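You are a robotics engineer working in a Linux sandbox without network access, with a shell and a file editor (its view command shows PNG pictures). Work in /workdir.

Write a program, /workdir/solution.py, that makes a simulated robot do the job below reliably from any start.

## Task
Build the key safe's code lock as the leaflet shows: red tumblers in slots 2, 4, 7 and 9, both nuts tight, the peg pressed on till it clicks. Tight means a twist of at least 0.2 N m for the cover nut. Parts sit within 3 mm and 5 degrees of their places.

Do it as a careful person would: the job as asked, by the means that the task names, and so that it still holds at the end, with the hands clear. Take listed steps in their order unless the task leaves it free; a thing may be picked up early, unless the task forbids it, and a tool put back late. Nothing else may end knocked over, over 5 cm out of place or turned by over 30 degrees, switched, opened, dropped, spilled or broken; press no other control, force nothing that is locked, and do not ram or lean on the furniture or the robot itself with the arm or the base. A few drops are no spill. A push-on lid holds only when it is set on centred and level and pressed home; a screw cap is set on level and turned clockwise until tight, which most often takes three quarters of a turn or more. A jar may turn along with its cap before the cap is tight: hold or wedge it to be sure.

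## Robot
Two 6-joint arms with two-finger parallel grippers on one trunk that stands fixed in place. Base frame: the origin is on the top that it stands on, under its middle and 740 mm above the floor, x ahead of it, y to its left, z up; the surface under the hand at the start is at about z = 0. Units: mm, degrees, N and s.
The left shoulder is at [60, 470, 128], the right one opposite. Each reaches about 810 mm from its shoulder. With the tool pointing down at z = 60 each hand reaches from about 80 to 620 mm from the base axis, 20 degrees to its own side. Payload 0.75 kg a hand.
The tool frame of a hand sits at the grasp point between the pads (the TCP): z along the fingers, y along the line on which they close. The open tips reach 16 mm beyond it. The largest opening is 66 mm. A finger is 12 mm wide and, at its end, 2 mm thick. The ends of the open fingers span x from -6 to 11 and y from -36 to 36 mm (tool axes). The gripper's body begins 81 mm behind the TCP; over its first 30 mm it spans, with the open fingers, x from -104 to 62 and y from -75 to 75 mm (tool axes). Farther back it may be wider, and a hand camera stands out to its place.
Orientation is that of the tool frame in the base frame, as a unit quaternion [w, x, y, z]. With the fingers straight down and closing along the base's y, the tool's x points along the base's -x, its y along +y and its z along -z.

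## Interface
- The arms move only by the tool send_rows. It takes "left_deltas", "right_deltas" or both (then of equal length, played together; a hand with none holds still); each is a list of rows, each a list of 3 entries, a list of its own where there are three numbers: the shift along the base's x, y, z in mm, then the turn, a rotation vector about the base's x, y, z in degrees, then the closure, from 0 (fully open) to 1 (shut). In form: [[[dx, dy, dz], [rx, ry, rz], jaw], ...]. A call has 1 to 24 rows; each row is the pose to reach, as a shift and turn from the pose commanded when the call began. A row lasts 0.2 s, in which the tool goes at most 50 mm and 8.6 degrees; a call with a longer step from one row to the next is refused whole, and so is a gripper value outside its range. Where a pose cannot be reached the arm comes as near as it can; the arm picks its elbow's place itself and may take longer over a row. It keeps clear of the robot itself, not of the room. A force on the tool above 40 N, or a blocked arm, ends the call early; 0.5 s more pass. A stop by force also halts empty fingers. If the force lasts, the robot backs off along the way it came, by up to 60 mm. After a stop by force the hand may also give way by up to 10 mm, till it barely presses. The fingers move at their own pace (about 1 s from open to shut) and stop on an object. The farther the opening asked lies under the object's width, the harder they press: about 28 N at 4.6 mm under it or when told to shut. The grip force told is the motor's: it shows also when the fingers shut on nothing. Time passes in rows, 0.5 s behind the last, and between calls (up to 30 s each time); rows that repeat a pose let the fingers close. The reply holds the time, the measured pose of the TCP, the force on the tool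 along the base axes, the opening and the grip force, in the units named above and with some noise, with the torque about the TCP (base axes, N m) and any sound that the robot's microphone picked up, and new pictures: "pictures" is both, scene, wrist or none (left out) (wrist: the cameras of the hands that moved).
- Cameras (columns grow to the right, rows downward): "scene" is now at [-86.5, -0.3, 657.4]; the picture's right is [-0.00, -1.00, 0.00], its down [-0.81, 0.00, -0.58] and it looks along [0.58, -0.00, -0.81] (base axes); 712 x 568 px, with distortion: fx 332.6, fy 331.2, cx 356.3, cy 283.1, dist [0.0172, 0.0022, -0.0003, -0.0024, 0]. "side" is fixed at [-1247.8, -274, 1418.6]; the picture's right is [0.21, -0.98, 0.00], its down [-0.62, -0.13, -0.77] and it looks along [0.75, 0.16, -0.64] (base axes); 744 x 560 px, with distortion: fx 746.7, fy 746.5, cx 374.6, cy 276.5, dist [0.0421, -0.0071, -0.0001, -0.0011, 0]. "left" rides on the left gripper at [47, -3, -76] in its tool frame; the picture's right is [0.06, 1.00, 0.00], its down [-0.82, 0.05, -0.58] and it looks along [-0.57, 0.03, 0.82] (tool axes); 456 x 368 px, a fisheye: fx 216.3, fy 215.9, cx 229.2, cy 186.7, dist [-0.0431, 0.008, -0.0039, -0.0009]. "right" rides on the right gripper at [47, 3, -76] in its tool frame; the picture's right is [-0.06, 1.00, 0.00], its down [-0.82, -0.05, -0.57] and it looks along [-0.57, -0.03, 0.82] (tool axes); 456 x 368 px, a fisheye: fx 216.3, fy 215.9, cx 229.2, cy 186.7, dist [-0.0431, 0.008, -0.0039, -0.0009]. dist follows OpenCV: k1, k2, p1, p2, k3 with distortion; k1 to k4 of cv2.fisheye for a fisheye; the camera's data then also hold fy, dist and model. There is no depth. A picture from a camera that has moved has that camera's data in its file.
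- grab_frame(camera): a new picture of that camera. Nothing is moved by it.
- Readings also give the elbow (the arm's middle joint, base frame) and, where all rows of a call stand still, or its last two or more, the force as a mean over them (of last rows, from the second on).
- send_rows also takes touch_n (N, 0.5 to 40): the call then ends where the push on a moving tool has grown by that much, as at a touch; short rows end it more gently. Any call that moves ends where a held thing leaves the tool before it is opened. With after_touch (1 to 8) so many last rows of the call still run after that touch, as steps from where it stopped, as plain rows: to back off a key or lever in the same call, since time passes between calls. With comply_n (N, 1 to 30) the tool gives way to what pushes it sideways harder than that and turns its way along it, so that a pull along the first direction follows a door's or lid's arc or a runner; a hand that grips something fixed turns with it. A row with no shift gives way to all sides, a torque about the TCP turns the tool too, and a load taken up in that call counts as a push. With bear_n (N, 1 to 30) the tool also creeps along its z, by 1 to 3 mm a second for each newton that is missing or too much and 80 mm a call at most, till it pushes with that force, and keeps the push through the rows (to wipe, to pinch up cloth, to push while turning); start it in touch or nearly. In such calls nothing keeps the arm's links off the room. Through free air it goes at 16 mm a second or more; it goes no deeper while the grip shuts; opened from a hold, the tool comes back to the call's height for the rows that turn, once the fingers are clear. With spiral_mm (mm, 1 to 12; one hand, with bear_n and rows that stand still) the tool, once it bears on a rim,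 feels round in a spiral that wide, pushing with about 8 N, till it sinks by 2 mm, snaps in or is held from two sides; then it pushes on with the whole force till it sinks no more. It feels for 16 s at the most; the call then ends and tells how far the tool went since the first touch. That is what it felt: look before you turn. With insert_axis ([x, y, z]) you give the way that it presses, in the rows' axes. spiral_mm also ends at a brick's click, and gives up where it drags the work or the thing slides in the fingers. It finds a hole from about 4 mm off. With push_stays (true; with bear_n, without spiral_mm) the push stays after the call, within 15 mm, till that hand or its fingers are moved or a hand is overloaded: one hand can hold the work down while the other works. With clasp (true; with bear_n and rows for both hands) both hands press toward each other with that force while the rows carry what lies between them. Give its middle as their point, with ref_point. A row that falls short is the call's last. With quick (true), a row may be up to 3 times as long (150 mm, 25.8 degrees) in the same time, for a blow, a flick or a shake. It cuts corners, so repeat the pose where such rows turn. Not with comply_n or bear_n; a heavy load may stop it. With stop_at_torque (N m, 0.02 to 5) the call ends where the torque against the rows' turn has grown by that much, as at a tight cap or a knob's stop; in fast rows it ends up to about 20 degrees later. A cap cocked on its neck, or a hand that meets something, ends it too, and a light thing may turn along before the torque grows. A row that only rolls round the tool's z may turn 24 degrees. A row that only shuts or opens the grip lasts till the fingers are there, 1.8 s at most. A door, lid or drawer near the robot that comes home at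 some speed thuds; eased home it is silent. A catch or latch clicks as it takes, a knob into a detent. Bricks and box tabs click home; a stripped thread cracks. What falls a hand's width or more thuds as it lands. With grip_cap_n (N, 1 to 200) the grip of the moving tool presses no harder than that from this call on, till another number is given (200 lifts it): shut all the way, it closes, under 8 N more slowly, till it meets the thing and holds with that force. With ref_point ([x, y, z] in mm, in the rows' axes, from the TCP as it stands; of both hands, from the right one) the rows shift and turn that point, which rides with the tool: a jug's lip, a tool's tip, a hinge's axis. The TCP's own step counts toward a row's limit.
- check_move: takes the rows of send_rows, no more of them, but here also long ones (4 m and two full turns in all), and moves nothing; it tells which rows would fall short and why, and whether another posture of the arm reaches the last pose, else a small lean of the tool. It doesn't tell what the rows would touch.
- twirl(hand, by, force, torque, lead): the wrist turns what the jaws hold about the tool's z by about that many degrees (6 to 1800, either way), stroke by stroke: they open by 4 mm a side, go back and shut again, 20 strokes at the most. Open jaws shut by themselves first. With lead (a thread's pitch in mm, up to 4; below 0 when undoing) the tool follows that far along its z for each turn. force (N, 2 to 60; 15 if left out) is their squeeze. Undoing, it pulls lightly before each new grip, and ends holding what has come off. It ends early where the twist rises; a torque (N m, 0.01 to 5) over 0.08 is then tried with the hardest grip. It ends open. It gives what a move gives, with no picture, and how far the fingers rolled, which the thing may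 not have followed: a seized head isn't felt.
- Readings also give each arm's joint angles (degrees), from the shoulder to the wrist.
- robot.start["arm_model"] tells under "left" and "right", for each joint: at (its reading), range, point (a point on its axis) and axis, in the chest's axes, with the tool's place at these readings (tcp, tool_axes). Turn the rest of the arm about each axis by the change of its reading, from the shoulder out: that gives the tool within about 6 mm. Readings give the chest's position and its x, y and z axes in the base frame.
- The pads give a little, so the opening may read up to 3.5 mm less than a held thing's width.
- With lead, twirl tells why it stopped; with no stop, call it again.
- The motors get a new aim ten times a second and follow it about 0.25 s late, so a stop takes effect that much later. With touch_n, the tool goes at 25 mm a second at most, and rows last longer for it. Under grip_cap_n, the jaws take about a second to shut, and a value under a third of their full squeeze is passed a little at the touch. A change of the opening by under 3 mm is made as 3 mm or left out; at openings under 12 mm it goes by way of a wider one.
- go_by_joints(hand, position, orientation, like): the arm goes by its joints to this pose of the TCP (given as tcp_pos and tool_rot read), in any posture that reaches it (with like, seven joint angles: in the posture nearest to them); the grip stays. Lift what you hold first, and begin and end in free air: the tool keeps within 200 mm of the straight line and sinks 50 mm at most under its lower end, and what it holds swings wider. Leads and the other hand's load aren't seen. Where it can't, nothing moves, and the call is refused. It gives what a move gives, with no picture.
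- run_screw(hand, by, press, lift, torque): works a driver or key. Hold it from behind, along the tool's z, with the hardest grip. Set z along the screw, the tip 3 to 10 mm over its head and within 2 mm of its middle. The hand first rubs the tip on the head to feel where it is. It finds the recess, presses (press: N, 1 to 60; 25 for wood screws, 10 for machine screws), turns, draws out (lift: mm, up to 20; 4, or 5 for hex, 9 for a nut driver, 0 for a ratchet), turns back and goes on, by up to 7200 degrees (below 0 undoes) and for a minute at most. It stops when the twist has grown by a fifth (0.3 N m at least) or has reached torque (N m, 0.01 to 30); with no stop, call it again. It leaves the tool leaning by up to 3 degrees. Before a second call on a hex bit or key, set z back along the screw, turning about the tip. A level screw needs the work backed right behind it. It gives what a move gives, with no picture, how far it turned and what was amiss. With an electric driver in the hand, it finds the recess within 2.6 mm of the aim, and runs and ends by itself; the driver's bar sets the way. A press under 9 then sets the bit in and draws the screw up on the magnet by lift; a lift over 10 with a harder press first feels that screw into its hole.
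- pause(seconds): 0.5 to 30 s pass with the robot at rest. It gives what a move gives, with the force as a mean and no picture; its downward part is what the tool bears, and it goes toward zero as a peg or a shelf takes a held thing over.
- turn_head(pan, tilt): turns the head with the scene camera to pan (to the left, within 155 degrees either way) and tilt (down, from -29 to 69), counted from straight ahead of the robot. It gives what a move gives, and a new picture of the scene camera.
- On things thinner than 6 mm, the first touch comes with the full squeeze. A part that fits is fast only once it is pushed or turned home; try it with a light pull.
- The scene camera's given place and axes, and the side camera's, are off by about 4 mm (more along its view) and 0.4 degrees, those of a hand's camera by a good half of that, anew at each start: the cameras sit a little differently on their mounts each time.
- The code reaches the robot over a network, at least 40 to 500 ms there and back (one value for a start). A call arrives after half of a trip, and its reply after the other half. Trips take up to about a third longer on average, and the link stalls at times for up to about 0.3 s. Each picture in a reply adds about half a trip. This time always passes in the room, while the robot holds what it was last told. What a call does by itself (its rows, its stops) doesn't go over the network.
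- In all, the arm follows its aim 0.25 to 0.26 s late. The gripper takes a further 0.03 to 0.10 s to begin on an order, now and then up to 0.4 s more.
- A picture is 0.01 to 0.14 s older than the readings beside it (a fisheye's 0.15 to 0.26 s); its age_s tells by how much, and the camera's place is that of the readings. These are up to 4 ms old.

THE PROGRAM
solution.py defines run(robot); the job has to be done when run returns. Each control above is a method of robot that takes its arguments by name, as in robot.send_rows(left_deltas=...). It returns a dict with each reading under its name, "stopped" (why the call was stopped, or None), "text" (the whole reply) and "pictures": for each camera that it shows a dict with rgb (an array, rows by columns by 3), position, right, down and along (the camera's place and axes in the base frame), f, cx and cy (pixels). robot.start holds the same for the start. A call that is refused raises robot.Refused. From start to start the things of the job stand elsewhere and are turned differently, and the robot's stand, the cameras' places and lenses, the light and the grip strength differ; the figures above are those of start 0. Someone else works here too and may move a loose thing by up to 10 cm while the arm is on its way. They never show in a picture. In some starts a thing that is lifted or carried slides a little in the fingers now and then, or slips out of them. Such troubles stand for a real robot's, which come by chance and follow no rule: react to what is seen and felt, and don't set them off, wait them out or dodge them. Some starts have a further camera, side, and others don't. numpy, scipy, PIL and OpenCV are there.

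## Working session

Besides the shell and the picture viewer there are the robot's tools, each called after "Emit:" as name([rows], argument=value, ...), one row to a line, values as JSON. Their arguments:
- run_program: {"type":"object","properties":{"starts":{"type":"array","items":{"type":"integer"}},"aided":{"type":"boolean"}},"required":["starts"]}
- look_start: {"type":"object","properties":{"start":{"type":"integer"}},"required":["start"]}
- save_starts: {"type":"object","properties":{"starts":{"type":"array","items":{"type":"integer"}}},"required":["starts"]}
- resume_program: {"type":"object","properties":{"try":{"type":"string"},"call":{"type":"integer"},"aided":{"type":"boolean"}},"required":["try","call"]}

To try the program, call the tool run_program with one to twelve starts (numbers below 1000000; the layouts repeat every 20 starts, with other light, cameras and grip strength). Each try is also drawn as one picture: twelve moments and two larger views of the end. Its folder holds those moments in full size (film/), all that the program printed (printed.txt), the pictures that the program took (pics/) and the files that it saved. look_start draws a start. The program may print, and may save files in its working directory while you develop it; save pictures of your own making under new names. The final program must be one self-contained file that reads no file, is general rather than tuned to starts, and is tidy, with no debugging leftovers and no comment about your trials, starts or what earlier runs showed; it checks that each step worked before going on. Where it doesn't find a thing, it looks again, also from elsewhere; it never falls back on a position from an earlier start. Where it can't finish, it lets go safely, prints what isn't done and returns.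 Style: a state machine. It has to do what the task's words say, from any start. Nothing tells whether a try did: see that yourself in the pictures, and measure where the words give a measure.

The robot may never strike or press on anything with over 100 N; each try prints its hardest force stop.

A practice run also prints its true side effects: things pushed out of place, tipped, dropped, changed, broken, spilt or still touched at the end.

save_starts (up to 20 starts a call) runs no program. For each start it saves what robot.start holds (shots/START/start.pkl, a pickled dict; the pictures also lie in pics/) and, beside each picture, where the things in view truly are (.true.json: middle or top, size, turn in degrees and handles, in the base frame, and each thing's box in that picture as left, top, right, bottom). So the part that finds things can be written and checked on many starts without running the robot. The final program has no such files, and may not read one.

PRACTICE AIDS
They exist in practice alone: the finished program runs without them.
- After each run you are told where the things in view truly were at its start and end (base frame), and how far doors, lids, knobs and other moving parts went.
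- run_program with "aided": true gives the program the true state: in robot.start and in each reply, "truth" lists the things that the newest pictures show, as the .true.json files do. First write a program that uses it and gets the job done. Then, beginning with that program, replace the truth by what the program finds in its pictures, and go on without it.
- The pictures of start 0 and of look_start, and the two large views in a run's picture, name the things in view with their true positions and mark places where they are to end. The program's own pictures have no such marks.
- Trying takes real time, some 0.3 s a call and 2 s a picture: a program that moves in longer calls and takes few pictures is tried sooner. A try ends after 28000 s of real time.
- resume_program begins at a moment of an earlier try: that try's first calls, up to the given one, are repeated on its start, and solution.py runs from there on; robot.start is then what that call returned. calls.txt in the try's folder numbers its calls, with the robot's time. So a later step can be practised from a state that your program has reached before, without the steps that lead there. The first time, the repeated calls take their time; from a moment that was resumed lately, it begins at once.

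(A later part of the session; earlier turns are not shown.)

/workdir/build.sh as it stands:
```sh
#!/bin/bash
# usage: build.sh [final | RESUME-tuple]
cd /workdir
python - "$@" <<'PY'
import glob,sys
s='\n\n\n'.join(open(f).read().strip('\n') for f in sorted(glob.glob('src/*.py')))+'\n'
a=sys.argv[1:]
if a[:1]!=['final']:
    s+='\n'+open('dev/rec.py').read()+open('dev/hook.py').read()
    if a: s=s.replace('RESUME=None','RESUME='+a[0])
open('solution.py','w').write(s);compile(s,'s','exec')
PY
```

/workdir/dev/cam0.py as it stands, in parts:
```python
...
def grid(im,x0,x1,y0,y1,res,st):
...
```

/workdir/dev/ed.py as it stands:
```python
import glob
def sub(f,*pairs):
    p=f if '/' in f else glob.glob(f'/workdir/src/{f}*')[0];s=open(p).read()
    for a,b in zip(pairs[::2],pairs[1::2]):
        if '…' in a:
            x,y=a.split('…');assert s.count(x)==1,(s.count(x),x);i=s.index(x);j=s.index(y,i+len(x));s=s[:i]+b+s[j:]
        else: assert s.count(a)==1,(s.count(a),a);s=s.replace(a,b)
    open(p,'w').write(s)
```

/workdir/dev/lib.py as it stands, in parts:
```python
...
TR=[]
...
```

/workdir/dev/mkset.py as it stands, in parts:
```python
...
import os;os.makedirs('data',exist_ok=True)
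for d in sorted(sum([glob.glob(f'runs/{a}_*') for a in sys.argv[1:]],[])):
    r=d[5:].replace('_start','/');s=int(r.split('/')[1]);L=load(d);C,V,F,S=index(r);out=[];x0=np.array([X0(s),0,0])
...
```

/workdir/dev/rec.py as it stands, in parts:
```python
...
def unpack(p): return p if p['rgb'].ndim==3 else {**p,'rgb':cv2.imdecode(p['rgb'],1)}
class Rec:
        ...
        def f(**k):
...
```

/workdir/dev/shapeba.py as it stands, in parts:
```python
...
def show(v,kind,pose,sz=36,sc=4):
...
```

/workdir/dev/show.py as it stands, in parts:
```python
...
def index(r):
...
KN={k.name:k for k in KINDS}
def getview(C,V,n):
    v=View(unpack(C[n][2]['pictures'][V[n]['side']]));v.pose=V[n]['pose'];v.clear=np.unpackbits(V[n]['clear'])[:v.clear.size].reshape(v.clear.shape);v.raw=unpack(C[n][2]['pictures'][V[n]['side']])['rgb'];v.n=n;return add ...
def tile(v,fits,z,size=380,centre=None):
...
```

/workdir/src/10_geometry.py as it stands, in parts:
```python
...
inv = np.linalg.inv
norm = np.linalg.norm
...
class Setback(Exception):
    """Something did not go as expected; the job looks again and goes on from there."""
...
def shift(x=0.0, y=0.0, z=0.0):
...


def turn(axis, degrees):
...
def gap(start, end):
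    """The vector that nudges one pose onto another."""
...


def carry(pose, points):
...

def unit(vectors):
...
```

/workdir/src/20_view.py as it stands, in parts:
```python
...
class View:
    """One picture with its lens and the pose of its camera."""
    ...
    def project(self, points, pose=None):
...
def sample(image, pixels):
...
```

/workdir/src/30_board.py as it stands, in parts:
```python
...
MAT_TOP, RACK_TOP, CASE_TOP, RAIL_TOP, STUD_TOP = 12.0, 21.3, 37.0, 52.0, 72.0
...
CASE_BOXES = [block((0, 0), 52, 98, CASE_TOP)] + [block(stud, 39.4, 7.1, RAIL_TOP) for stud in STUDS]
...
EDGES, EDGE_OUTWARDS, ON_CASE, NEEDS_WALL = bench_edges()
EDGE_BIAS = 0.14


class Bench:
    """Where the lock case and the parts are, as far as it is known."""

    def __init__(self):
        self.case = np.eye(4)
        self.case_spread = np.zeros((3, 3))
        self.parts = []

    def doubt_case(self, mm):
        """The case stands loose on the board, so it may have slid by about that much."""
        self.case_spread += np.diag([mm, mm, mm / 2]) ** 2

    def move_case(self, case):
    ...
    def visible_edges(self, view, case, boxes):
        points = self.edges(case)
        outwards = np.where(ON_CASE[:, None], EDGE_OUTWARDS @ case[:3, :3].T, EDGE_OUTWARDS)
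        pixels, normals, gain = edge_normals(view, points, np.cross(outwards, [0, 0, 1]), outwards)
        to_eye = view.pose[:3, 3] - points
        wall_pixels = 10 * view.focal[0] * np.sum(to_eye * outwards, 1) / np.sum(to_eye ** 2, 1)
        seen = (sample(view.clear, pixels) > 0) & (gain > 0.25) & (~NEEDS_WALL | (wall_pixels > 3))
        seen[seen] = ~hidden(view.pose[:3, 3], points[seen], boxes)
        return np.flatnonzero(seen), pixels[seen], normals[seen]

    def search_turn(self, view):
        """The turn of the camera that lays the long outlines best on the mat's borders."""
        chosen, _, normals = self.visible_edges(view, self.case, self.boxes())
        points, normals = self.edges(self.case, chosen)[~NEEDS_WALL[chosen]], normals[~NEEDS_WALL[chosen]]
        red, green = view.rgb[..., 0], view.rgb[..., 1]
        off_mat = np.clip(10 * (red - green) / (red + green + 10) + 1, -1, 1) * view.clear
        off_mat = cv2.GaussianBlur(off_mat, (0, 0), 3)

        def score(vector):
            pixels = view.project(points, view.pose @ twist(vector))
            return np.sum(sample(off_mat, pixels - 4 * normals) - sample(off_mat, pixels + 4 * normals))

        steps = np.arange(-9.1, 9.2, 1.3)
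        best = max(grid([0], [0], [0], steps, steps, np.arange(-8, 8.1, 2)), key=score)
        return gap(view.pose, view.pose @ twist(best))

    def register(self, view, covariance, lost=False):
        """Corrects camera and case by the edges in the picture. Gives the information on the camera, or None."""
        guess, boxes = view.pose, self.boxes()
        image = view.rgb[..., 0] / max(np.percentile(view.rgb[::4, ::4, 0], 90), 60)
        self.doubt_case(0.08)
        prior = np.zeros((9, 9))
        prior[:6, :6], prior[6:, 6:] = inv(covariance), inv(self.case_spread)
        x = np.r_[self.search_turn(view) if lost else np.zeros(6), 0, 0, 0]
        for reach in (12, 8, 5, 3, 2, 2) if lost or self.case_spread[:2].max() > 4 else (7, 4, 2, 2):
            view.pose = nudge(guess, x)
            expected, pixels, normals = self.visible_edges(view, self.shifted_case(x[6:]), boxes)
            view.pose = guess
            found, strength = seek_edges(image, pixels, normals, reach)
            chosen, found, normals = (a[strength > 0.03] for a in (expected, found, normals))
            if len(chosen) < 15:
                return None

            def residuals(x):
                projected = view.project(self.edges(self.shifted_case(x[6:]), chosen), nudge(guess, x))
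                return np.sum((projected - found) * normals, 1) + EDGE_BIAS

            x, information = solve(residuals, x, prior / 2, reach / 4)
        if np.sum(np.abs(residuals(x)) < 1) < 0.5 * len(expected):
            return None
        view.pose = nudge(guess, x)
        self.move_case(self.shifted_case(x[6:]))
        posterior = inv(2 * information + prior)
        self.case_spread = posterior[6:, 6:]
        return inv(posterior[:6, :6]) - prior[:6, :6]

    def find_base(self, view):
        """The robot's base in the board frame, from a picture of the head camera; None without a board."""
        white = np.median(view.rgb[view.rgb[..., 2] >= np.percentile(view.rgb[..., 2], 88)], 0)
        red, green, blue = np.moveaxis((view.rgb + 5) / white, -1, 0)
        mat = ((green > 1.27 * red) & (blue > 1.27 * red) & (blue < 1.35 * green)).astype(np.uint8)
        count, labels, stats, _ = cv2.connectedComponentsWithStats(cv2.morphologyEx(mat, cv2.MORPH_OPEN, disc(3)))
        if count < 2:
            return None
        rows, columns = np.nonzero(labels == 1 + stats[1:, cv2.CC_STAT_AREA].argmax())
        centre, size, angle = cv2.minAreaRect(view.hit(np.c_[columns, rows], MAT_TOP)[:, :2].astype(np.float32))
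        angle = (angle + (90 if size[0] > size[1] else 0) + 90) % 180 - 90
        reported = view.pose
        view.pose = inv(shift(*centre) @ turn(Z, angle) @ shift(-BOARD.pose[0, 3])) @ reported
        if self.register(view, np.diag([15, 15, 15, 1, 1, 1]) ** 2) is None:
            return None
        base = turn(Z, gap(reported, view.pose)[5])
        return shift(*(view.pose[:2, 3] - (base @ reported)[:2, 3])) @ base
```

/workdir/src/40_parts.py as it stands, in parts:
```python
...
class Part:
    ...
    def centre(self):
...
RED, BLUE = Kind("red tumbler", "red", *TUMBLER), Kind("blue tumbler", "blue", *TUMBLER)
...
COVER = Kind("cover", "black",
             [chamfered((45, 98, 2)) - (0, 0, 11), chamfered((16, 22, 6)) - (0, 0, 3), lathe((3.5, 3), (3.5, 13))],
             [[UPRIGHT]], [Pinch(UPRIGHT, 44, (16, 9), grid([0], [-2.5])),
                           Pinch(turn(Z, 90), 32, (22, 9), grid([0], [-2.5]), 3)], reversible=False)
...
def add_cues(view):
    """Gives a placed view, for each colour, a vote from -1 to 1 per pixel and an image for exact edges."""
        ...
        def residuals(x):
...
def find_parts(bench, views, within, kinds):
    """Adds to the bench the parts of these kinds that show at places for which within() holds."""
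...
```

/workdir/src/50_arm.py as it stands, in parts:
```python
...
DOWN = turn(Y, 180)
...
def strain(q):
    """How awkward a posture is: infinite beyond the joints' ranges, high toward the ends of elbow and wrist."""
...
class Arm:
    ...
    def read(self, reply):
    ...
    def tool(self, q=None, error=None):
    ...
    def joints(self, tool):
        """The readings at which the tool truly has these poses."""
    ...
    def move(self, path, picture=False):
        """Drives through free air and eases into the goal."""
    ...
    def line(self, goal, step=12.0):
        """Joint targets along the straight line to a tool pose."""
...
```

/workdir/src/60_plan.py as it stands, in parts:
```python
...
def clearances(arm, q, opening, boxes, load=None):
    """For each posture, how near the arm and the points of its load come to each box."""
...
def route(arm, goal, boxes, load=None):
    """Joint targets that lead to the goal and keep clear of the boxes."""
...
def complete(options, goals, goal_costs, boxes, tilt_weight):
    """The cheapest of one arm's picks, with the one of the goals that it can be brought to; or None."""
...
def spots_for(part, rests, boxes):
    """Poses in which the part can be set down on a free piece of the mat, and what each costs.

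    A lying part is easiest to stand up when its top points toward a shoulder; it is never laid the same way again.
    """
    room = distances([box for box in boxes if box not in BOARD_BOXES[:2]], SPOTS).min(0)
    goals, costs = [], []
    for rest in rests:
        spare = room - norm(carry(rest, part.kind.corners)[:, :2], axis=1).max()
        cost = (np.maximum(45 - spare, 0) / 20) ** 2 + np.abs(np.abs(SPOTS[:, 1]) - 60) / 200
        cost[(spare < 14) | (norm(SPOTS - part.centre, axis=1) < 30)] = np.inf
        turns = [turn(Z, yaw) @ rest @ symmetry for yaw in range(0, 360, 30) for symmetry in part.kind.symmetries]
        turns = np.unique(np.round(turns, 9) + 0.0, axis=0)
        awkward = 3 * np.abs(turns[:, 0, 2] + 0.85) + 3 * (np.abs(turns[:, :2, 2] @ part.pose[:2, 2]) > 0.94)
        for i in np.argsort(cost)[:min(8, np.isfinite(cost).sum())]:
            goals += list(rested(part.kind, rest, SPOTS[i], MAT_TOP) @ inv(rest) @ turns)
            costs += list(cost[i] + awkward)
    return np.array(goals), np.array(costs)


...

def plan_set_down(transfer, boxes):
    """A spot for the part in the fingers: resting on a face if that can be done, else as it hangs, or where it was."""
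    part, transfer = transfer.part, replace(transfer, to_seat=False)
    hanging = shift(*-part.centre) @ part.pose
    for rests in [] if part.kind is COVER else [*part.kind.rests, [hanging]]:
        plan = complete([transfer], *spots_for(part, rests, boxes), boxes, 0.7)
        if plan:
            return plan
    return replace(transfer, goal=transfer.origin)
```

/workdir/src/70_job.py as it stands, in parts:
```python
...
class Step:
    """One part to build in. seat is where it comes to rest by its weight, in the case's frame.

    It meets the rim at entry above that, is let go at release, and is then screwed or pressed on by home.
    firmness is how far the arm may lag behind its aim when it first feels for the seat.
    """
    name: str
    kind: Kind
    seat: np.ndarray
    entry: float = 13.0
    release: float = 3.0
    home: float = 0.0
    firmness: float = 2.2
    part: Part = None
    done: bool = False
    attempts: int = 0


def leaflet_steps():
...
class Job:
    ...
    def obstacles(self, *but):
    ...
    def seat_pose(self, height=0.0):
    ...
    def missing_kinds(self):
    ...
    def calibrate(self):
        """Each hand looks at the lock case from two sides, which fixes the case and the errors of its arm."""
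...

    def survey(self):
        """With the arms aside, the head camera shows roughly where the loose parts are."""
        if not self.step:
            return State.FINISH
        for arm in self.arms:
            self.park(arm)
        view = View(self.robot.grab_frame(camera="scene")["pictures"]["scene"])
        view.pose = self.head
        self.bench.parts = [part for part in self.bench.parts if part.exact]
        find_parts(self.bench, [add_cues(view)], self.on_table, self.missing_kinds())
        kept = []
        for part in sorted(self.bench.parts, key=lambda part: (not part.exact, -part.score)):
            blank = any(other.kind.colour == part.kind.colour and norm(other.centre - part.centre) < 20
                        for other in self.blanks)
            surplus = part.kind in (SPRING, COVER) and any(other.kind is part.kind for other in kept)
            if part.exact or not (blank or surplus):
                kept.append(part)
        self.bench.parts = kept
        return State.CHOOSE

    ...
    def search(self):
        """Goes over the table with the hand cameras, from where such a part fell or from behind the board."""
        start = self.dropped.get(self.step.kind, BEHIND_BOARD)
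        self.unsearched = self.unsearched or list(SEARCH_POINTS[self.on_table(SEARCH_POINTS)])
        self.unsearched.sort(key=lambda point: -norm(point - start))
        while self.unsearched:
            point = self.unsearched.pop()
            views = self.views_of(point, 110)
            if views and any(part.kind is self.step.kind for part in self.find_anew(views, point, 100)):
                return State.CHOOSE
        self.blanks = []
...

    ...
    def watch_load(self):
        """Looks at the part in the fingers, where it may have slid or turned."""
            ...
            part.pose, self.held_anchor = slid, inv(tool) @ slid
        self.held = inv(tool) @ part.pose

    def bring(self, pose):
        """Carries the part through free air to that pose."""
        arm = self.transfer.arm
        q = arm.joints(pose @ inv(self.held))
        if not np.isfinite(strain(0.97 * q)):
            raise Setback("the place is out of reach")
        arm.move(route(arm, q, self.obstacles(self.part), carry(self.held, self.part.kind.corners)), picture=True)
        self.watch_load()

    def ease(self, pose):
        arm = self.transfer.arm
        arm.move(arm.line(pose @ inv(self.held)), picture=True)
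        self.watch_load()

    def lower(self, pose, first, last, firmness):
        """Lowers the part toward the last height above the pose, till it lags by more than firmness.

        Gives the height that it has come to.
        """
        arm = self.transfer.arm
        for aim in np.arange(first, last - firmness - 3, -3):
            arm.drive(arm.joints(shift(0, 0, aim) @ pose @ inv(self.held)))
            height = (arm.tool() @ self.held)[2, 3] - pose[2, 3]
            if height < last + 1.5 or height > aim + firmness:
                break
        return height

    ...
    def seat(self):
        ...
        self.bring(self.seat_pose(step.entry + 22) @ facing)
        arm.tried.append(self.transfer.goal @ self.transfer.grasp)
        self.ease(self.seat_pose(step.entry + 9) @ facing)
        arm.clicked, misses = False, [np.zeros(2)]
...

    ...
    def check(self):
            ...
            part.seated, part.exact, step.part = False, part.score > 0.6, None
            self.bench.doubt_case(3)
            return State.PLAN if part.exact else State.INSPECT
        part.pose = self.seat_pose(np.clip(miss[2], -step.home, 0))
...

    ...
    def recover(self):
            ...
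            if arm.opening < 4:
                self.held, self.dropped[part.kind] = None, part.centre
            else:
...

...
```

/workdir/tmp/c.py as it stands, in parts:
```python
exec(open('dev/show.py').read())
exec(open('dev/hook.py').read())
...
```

View /workdir/runs/040_start69/film/08_755s.png

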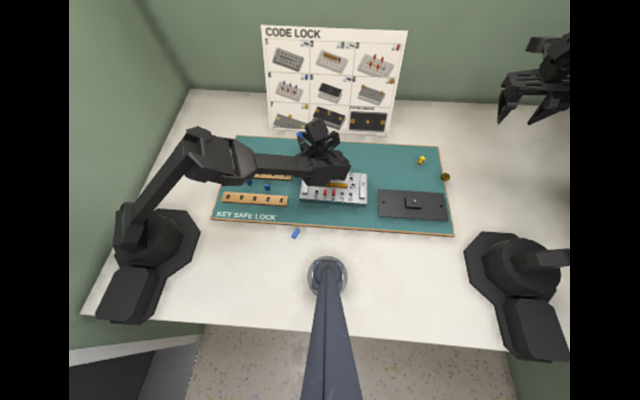

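```bash
cd /workdir && cat > tmp/e.py <<'EOF'
import sys; sys.path.insert(0,'dev')
from ed import sub
sub('30',
'''EDGE_BIAS = 0.14

''','''EDGE_BIAS = 0.14
CASE_JUMP = 7.0


def off_mat(view):
    """For each pixel, from -1 on the mat to 1 on wood and steel."""
    red, green = view.rgb[..., 0], view.rgb[..., 1]
    return np.clip(10 * (red - green) / (red + green + 10) + 1, -1, 1) * view.clear

''',
'''        self.case_spread += np.diag([mm, mm, mm / 2]) ** 2
''','''        self.case_spread += np.diag(np.clip((9, 9, 2) - self.case_spread.diagonal(), 0, np.square([mm, mm, mm / 2])))
''',
'''        seen[seen] = ~hidden''','''        seen &= ~ON_CASE | (unit(to_eye)[:, 2] > 0.3)
        seen[seen] = ~hidden''',
'''        red, green = view.rgb[..., 0], view.rgb[..., 1]
        off_mat = np.clip(10 * (red - green) / (red + green + 10) + 1, -1, 1) * view.clear
        off_mat = cv2.GaussianBlur(off_mat, (0, 0), 3)
''','''        image = cv2.GaussianBlur(off_mat(view), (0, 0), 3)
''',
'sample(off_mat, pixels - 4 * normals) - sample(off_mat, pixels + 4 * normals)','sample(image, pixels - 4 * normals) - sample(image, pixels + 4 * normals)',
'''        if np.sum(np.abs(residuals(x)) < 1) < 0.5 * len(expected):''','''        if np.sum(np.abs(residuals(x)) < 1) < 0.5 * len(expected) or norm(x[6:8]) > CASE_JUMP:''',
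'''    def find_base(self, view):''','''    def find_case(self, view):
        """The case's rough pose by its whole outline on the mat, which unlike its slots has no look-alike."""
        steps, image = np.arange(-220, 221, 2.0), off_mat(view)
        places, turns, scores = grid(steps, steps, [CASE_TOP]), self.case @ turn(Z, np.arange(-20, 21, 2)), []
        for pose in turns:
            plan = sample(image, view.project(carry(pose, places)).reshape(len(steps), -1, 2))
            inner, outer = (cv2.boxFilter(plan, -1, (99 + border, 53 + border), normalize=False) for border in (0, 16))
            scores.append((2 * inner - outer).ravel())
        i, j = np.unravel_index(np.argmax(scores), np.shape(scores))
        return turns[i] @ shift(*places[j, :2])

    def find_base(self, view):''')
EOF
python tmp/e.py; cat > dev/t_case.py <<'EOF'
exec(open('dev/show.py').read())
import multiprocessing as mp;cv2.setNumThreads(1)
def one(r):
    C,V,F,S=index(r);out=[]
    for s in S:
        if s['state']!='CHOOSE' or 'scene' not in (C[s['n']][2].get('pictures') or {}): continue
        v=View(unpack(C[s['n']][2]['pictures']['scene']));v.pose=s['snap']['rest']['head'];b=Bench();b.case=s['snap']['bench']['case']
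        t=time.time();g=gap(b.case,b.find_case(v))[[0,1,5]];out.append([s['n'],s['snap']['steps'][12][1],*g,time.time()-t])
    o=np.array(out);f=lambda a:f'{len(a)} {a[:,2:5].min(0).round()}..{a[:,2:5].max(0).round()}' if len(a) else ''
    return f'{r} open {f(o[o[:,1]==0])} cover {f(o[o[:,1]==1])} {o[:,5].mean():.2f}s'
for l in mp.Pool(2).imap(one,[d[5:].replace('_start','/') for a in sys.argv[1:] for d in sorted(glob.glob(f'runs/{a}_*'))]): print(l)
EOF
timeout 560 python dev/t_case.py 040 039 038 035
```

```text
040/67 open 13 [0 0 0]..[0 0 0] cover 2 [2 0 0]..[2 0 0] 0.09s
040/68 open 12 [-2 0 0]..[-2 0 0] cover  0.08s
040/69 open 12 [0 -24 0]..[0 0 0] cover  0.09s
040/70 open 13 [-2 0 0]..[0 0 0] cover 3 [0 0 0]..[2 0 0] 0.08s
040/71 open 13 [-2 0 0]..[0 0 0] cover 3 [2 0 0]..[2 0 0] 0.08s
040/72 open 13 [-2 0 0]..[0 0 0] cover 1 [0 0 0]..[0 0 0] 0.08s
040/73 open 15 [-2 0 0]..[0 0 0] cover 3 [0 0 0]..[2 2 0] 0.08s
040/74 open 14 [0 0 0]..[0 0 0] cover 3 [2 -2 0]..[2 0 0] 0.08s
039/60 open 15 [0 0 0]..[0 0 0] cover 3 [0 0 0]..[0 0 0] 0.09s
039/61 open 15 [-2 0 0]..[0 0 0] cover 3 [2 0 0]..[2 0 0] 0.09s
039/62 open 13 [-2 0 0]..[-2 2 0] cover 3 [0 0 0]..[0 2 0] 0.09s
039/63 open 14 [0 0 0]..[0 0 0] cover 3 [2 0 0]..[2 0 0] 0.09s
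039/64 open 13 [0 0 0]..[0 0 0] cover 4 [0 0 0]..[0 0 0] 0.09s
039/65 open 13 [-2 0 0]..[0 0 0] cover 3 [0 0 0]..[2 0 0] 0.08s
039/66 open 14 [-2 0 0]..[0 0 0] cover 4 [0 -2 0]..[2 0 0] 0.09s
038/49 open 16 [-2 0 0]..[-2 0 0] cover 7 [0 0 0]..[2 0 0] 0.10s
038/54 open 13 [-2 0 0]..[-2 0 0] cover 4 [2 0 0]..[2 0 0] 0.09s
038/55 open 13 [0 0 0]..[0 0 0] cover 3 [2 0 0]..[2 0 0] 0.09s
038/56 open 13 [-2 0 0]..[-2 0 0] cover 4 [2 0 0]..[2 0 0] 0.09s
038/57 open 23 [-2 0 0]..[0 0 0] cover 4 [2 0 0]..[2 0 0] 0.10s
038/58 open 43 [-2 0 0]..[0 0 0] cover 3 [0 0 0]..[0 0 0] 0.09s
038/59 open 13 [-2 0 0]..[-2 0 0] cover 3 [0 0 0]..[2 0 0] 0.10s
035/47 open 16 [-2 0 0]..[-2 0 0] cover 3 [2 0 0]..[2 0 0] 0.10s
035/48 open 14 [0 0 0]..[0 0 0] cover 6 [2 0 0]..[2 0 0] 0.10s
035/49 open 25 [-2 0 0]..[-2 0 0] cover  0.10s
035/50 open 15 [0 0 0]..[0 0 0] cover 4 [0 -2 0]..[0 0 0] 0.10s
035/51 open 13 [-2 0 0]..[0 0 0] cover 3 [2 0 0]..[2 0 0] 0.09s
035/52 open 13 [-2 0 0]..[-2 0 0] cover 3 [0 0 0]..[2 0 0] 0.09s
035/53 open 14 [0 0 0]..[0 0 0] cover 3 [2 -2 0]..[2 0 0] 0.09s
```

```bash
cd /workdir && cat > dev/t_case2.py <<'EOF'
exec(open('dev/show.py').read())
import multiprocessing as mp;cv2.setNumThreads(1)
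def one(r):
    C,V,F,S=index(r);sc=[];vo=[]
    for s in S:
        if s['state']!='CHOOSE' or 'scene' not in (C[s['n']][2].get('pictures') or {}): continue
        v=View(unpack(C[s['n']][2]['pictures']['scene']));v.pose=s['snap']['rest']['head'];case=s['snap']['bench']['case'];add_cues(v)
        steps=np.arange(-80,81,2.0);sy=np.arange(-130,131,2.)
        plan=sample(off_mat(v),v.project(carry(case,grid(steps,sy,[CASE_TOP]))).reshape(len(steps),-1,2))
        i,o=(cv2.boxFilter(plan,-1,(99+b,53+b),normalize=False) for b in (0,16));sc.append((2*i-o).max()/(115*69))
        if s['snap']['steps'][12][2]<=1:
            for k,(p,dn,at) in enumerate(s['snap']['steps'][:12]):
                if dn and k>1:
                    P=s['snap']['parts'][p];px=v.project(carry(P['pose'],[(0,0,10)]));vo.append(sample(v.votes[KN[P['kind']].colour],px)[0])
    return f'{r} score {min(sc):.2f}..{max(sc):.2f} votes {len(vo)} {np.sort(vo)[:4]}'
for l in mp.Pool(2).imap(one,[d[5:].replace('_start','/') for a in sys.argv[1:] for d in sorted(glob.glob(f'runs/{a}_*'))]): print(l)
EOF
timeout 560 python dev/t_case2.py 040 039 038 035
```

```text
040/67 score 0.75..0.81 votes 55 [1 1 1 1]
040/68 score 0.79..0.81 votes 45 [1 1 1 1]
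040/69 score 0.80..0.82 votes 26 [-1 -1 -1 -1]
040/70 score 0.78..0.80 votes 55 [1 1 1 1]
040/71 score 0.75..0.78 votes 55 [1 1 1 1]
040/72 score 0.81..0.84 votes 55 [1 1 1 1]
040/73 score 0.73..0.75 votes 58 [0.91 0.99 0.99 0.99]
040/74 score 0.80..0.84 votes 55 [1 1 1 1]
039/60 score 0.72..0.74 votes 55 [0.81 0.84 0.85 0.87]
039/61 score 0.77..0.80 votes 64 [1 1 1 1]
039/62 score 0.62..0.64 votes 55 [1 1 1 1]
039/63 score 0.63..0.67 votes 57 [1 1 1 1]
039/64 score 0.79..0.83 votes 55 [1 1 1 1]
039/65 score 0.77..0.80 votes 55 [1 1 1 1]
039/66 score 0.81..0.84 votes 55 [0.97 1 1 1]
038/49 score 0.71..0.73 votes 61 [0.99 0.99 1 1]
038/54 score 0.68..0.72 votes 55 [1 1 1 1]
038/55 score 0.80..0.84 votes 55 [1 1 1 1]
038/56 score 0.76..0.79 votes 55 [0.97 0.97 0.98 0.98]
038/57 score 0.79..0.83 votes 57 [1 1 1 1]
038/58 score 0.78..0.80 votes 58 [0.99 1 1 1]
038/59 score 0.79..0.82 votes 55 [1 1 1 1]
035/47 score 0.80..0.83 votes 55 [1 1 1 1]
035/48 score 0.75..0.80 votes 55 [1 1 1 1]
035/49 score 0.73..0.73 votes 63 [1 1 1 1]
035/50 score 0.78..0.80 votes 55 [1 1 1 1]
035/51 score 0.81..0.85 votes 55 [1 1 1 1]
035/52 score 0.73..0.77 votes 55 [1 1 1 1]
035/53 score 0.80..0.84 votes 55 [1 1 1 1]
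```

```bash
cd /workdir && cat > tmp/e.py <<'EOF'
import sys; sys.path.insert(0,'dev')
from ed import sub
sub('30',
'''        """The case's rough pose by its whole outline on the mat, which unlike its slots has no look-alike."""…    def find_base''',
'''        """The case's rough pose by its whole outline on the mat, which unlike its slots has no look-alike."""
        steps, image, size = np.arange(-220, 221, 2.0), off_mat(view), CASE_BOXES[0].half[1::-1].astype(int) | 1
        places, turns, scores = grid(steps, steps, [CASE_TOP]), self.case @ turn(Z, np.arange(-20, 21, 2)), []
        for pose in turns:
            plan = sample(image, view.project(carry(pose, places)).reshape(len(steps), -1, 2))
            inner, outer = (cv2.boxFilter(plan, -1, size + border, normalize=False) for border in (0, 16))
            scores.append((2 * inner - outer).ravel() / np.prod(size + 16))
        i, j = np.unravel_index(np.argmax(scores), np.shape(scores))
        return turns[i] @ shift(*places[j, :2]) if scores[i][j] > 0.55 else self.case

''')
sub('60',
'''def plan_set_down(transfer, boxes):…    return replace(transfer, goal=transfer.origin)''',
'''def plan_set_down(transfer, boxes):
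    """A spot for the part in the fingers: on a face if that can be done, else as it hangs in the upright hand."""
    part, transfer = transfer.part, replace(transfer, to_seat=False)
    hanging = DOWN @ inv(transfer.grasp)
    hanging[:3, 3] = 0
    for lift, rests in itertools.product((0, 8, 18), [] if part.kind is COVER else [*part.kind.rests, [hanging]]):
        goals, costs = spots_for(part, rests, boxes)
        plan = complete([transfer], shift(0, 0, lift) @ goals, costs, boxes, 0.7)
        if plan:
            return plan
''',
'return np.array(goals), np.array(costs)','return np.reshape(goals, (-1, 4, 4)), np.array(costs)')
sub('70',
'''        view.pose = self.head
        self.bench.parts = [part for part in self.bench.parts if part.exact]
        find_parts(self.bench, [add_cues(view)], self.on_table, self.missing_kinds())
''','''        view.pose = self.head
        self.review(add_cues(view))
        self.bench.parts = [part for part in self.bench.parts if part.exact]
        find_parts(self.bench, [view], self.on_table, self.missing_kinds())
''',
'''    def survey(self):''','''    def review(self, view):
        """Makes sure that the case is where it is thought to be, and that its tumblers still show in their slots."""
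        case = self.bench.find_case(view)
        if norm(gap(self.bench.case, case)) > 5:
            print("the lock case is not where it was")
            self.bench.move_case(case)
            self.bench.doubt_case(3)
            self.calibrate()
        uncovered = not any(step.kind is COVER and step.attempts for step in self.steps)
        for step in self.steps:
            if uncovered and step.done and step.kind in (RED, BLUE) and step.second_looks < 2:
                if sample(view.votes[step.kind.colour], view.project(step.part.centre[None] + (0, 0, 10))) < 0:
                    step.done, step.second_looks = False, step.second_looks + 1

    def survey(self):''',
'''    attempts: int = 0
''','''    attempts: int = 0
    second_looks: int = 0
''',
'''        self.held = inv(tool) @ part.pose

    def bring(self, pose):…    def lower(''','''        self.held = inv(tool) @ part.pose
        if norm(gap(inv(self.transfer.grasp), self.held)[3:]) > 25:
            raise Setback(f"the {part.kind.name} has turned in the fingers")

    def posture_for(self, pose):
        """The posture in which the part, as it now lies in the fingers, has that pose."""
        arm = self.transfer.arm
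        q = arm.joints(pose @ inv(self.held))
        if not np.isfinite(strain(0.97 * q)) or clearances(arm, q, arm.opening, self.obstacles(self.part)).min() < -2:
            raise Setback("no room for the hand")
        return q

    def bring(self, pose):
        """Carries the part through free air to that pose."""
        arm, load = self.transfer.arm, carry(self.held, self.part.kind.corners)
        arm.tried.append(self.transfer.goal @ self.transfer.grasp)
        arm.move(route(arm, self.posture_for(pose), self.obstacles(self.part), load), picture=True)
        self.watch_load()

    def ease(self, pose):
        """Takes it straight on to a pose nearby."""
        arm = self.transfer.arm
        arm.move(arm.line(arm.tool(self.posture_for(pose))), picture=True)
        self.watch_load()
        if self.part.centre[2] > pose[2, 3] + 6:
            raise Setback(f"something is in the way of the {self.part.kind.name}")

''',
'''        arm.tried.append(self.transfer.goal @ self.transfer.grasp)
        self.ease(self.seat_pose(step.entry + 9)''','''        self.ease(self.seat_pose(step.entry + 9)''',
'''        self.bench.doubt_case(3)
        if self.held is not None:''','''        self.bench.doubt_case(3 if any(norm(arm.tool()[:2, 3]) < 200 for arm in self.arms) else 0)
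        if self.held is not None:''',
'self.dropped.get(self.step.kind,','self.dropped.get(self.step.kind.name,','self.dropped[part.kind]','self.dropped[part.kind.name]')
EOF
python tmp/e.py; ./build.sh; grep -hE "^  load" runs/03[4589]_*/trace.txt runs/040_start{67,68,7?}/trace.txt | python -c "
import sys,re,numpy as np
H=np.array([[float(x) for x in re.search(r'h\[(.*?)\]',l)[1].split()] for l in sys.stdin]);r=np.linalg.norm(H[:,3:],axis=1);print(len(r),np.sort(r)[-40:].round())"
```

```text
3115 [ 4.  4.  4.  4.  4.  4.  4.  4.  4.  4.  4.  4.  4.  4.  4.  4.  4.  4.
  4.  4.  4.  4.  4.  4.  5.  5.  5.  5.  5.  5.  5.  5.  6.  6.  6.  6.
  6.  6.  7. 12.]
```

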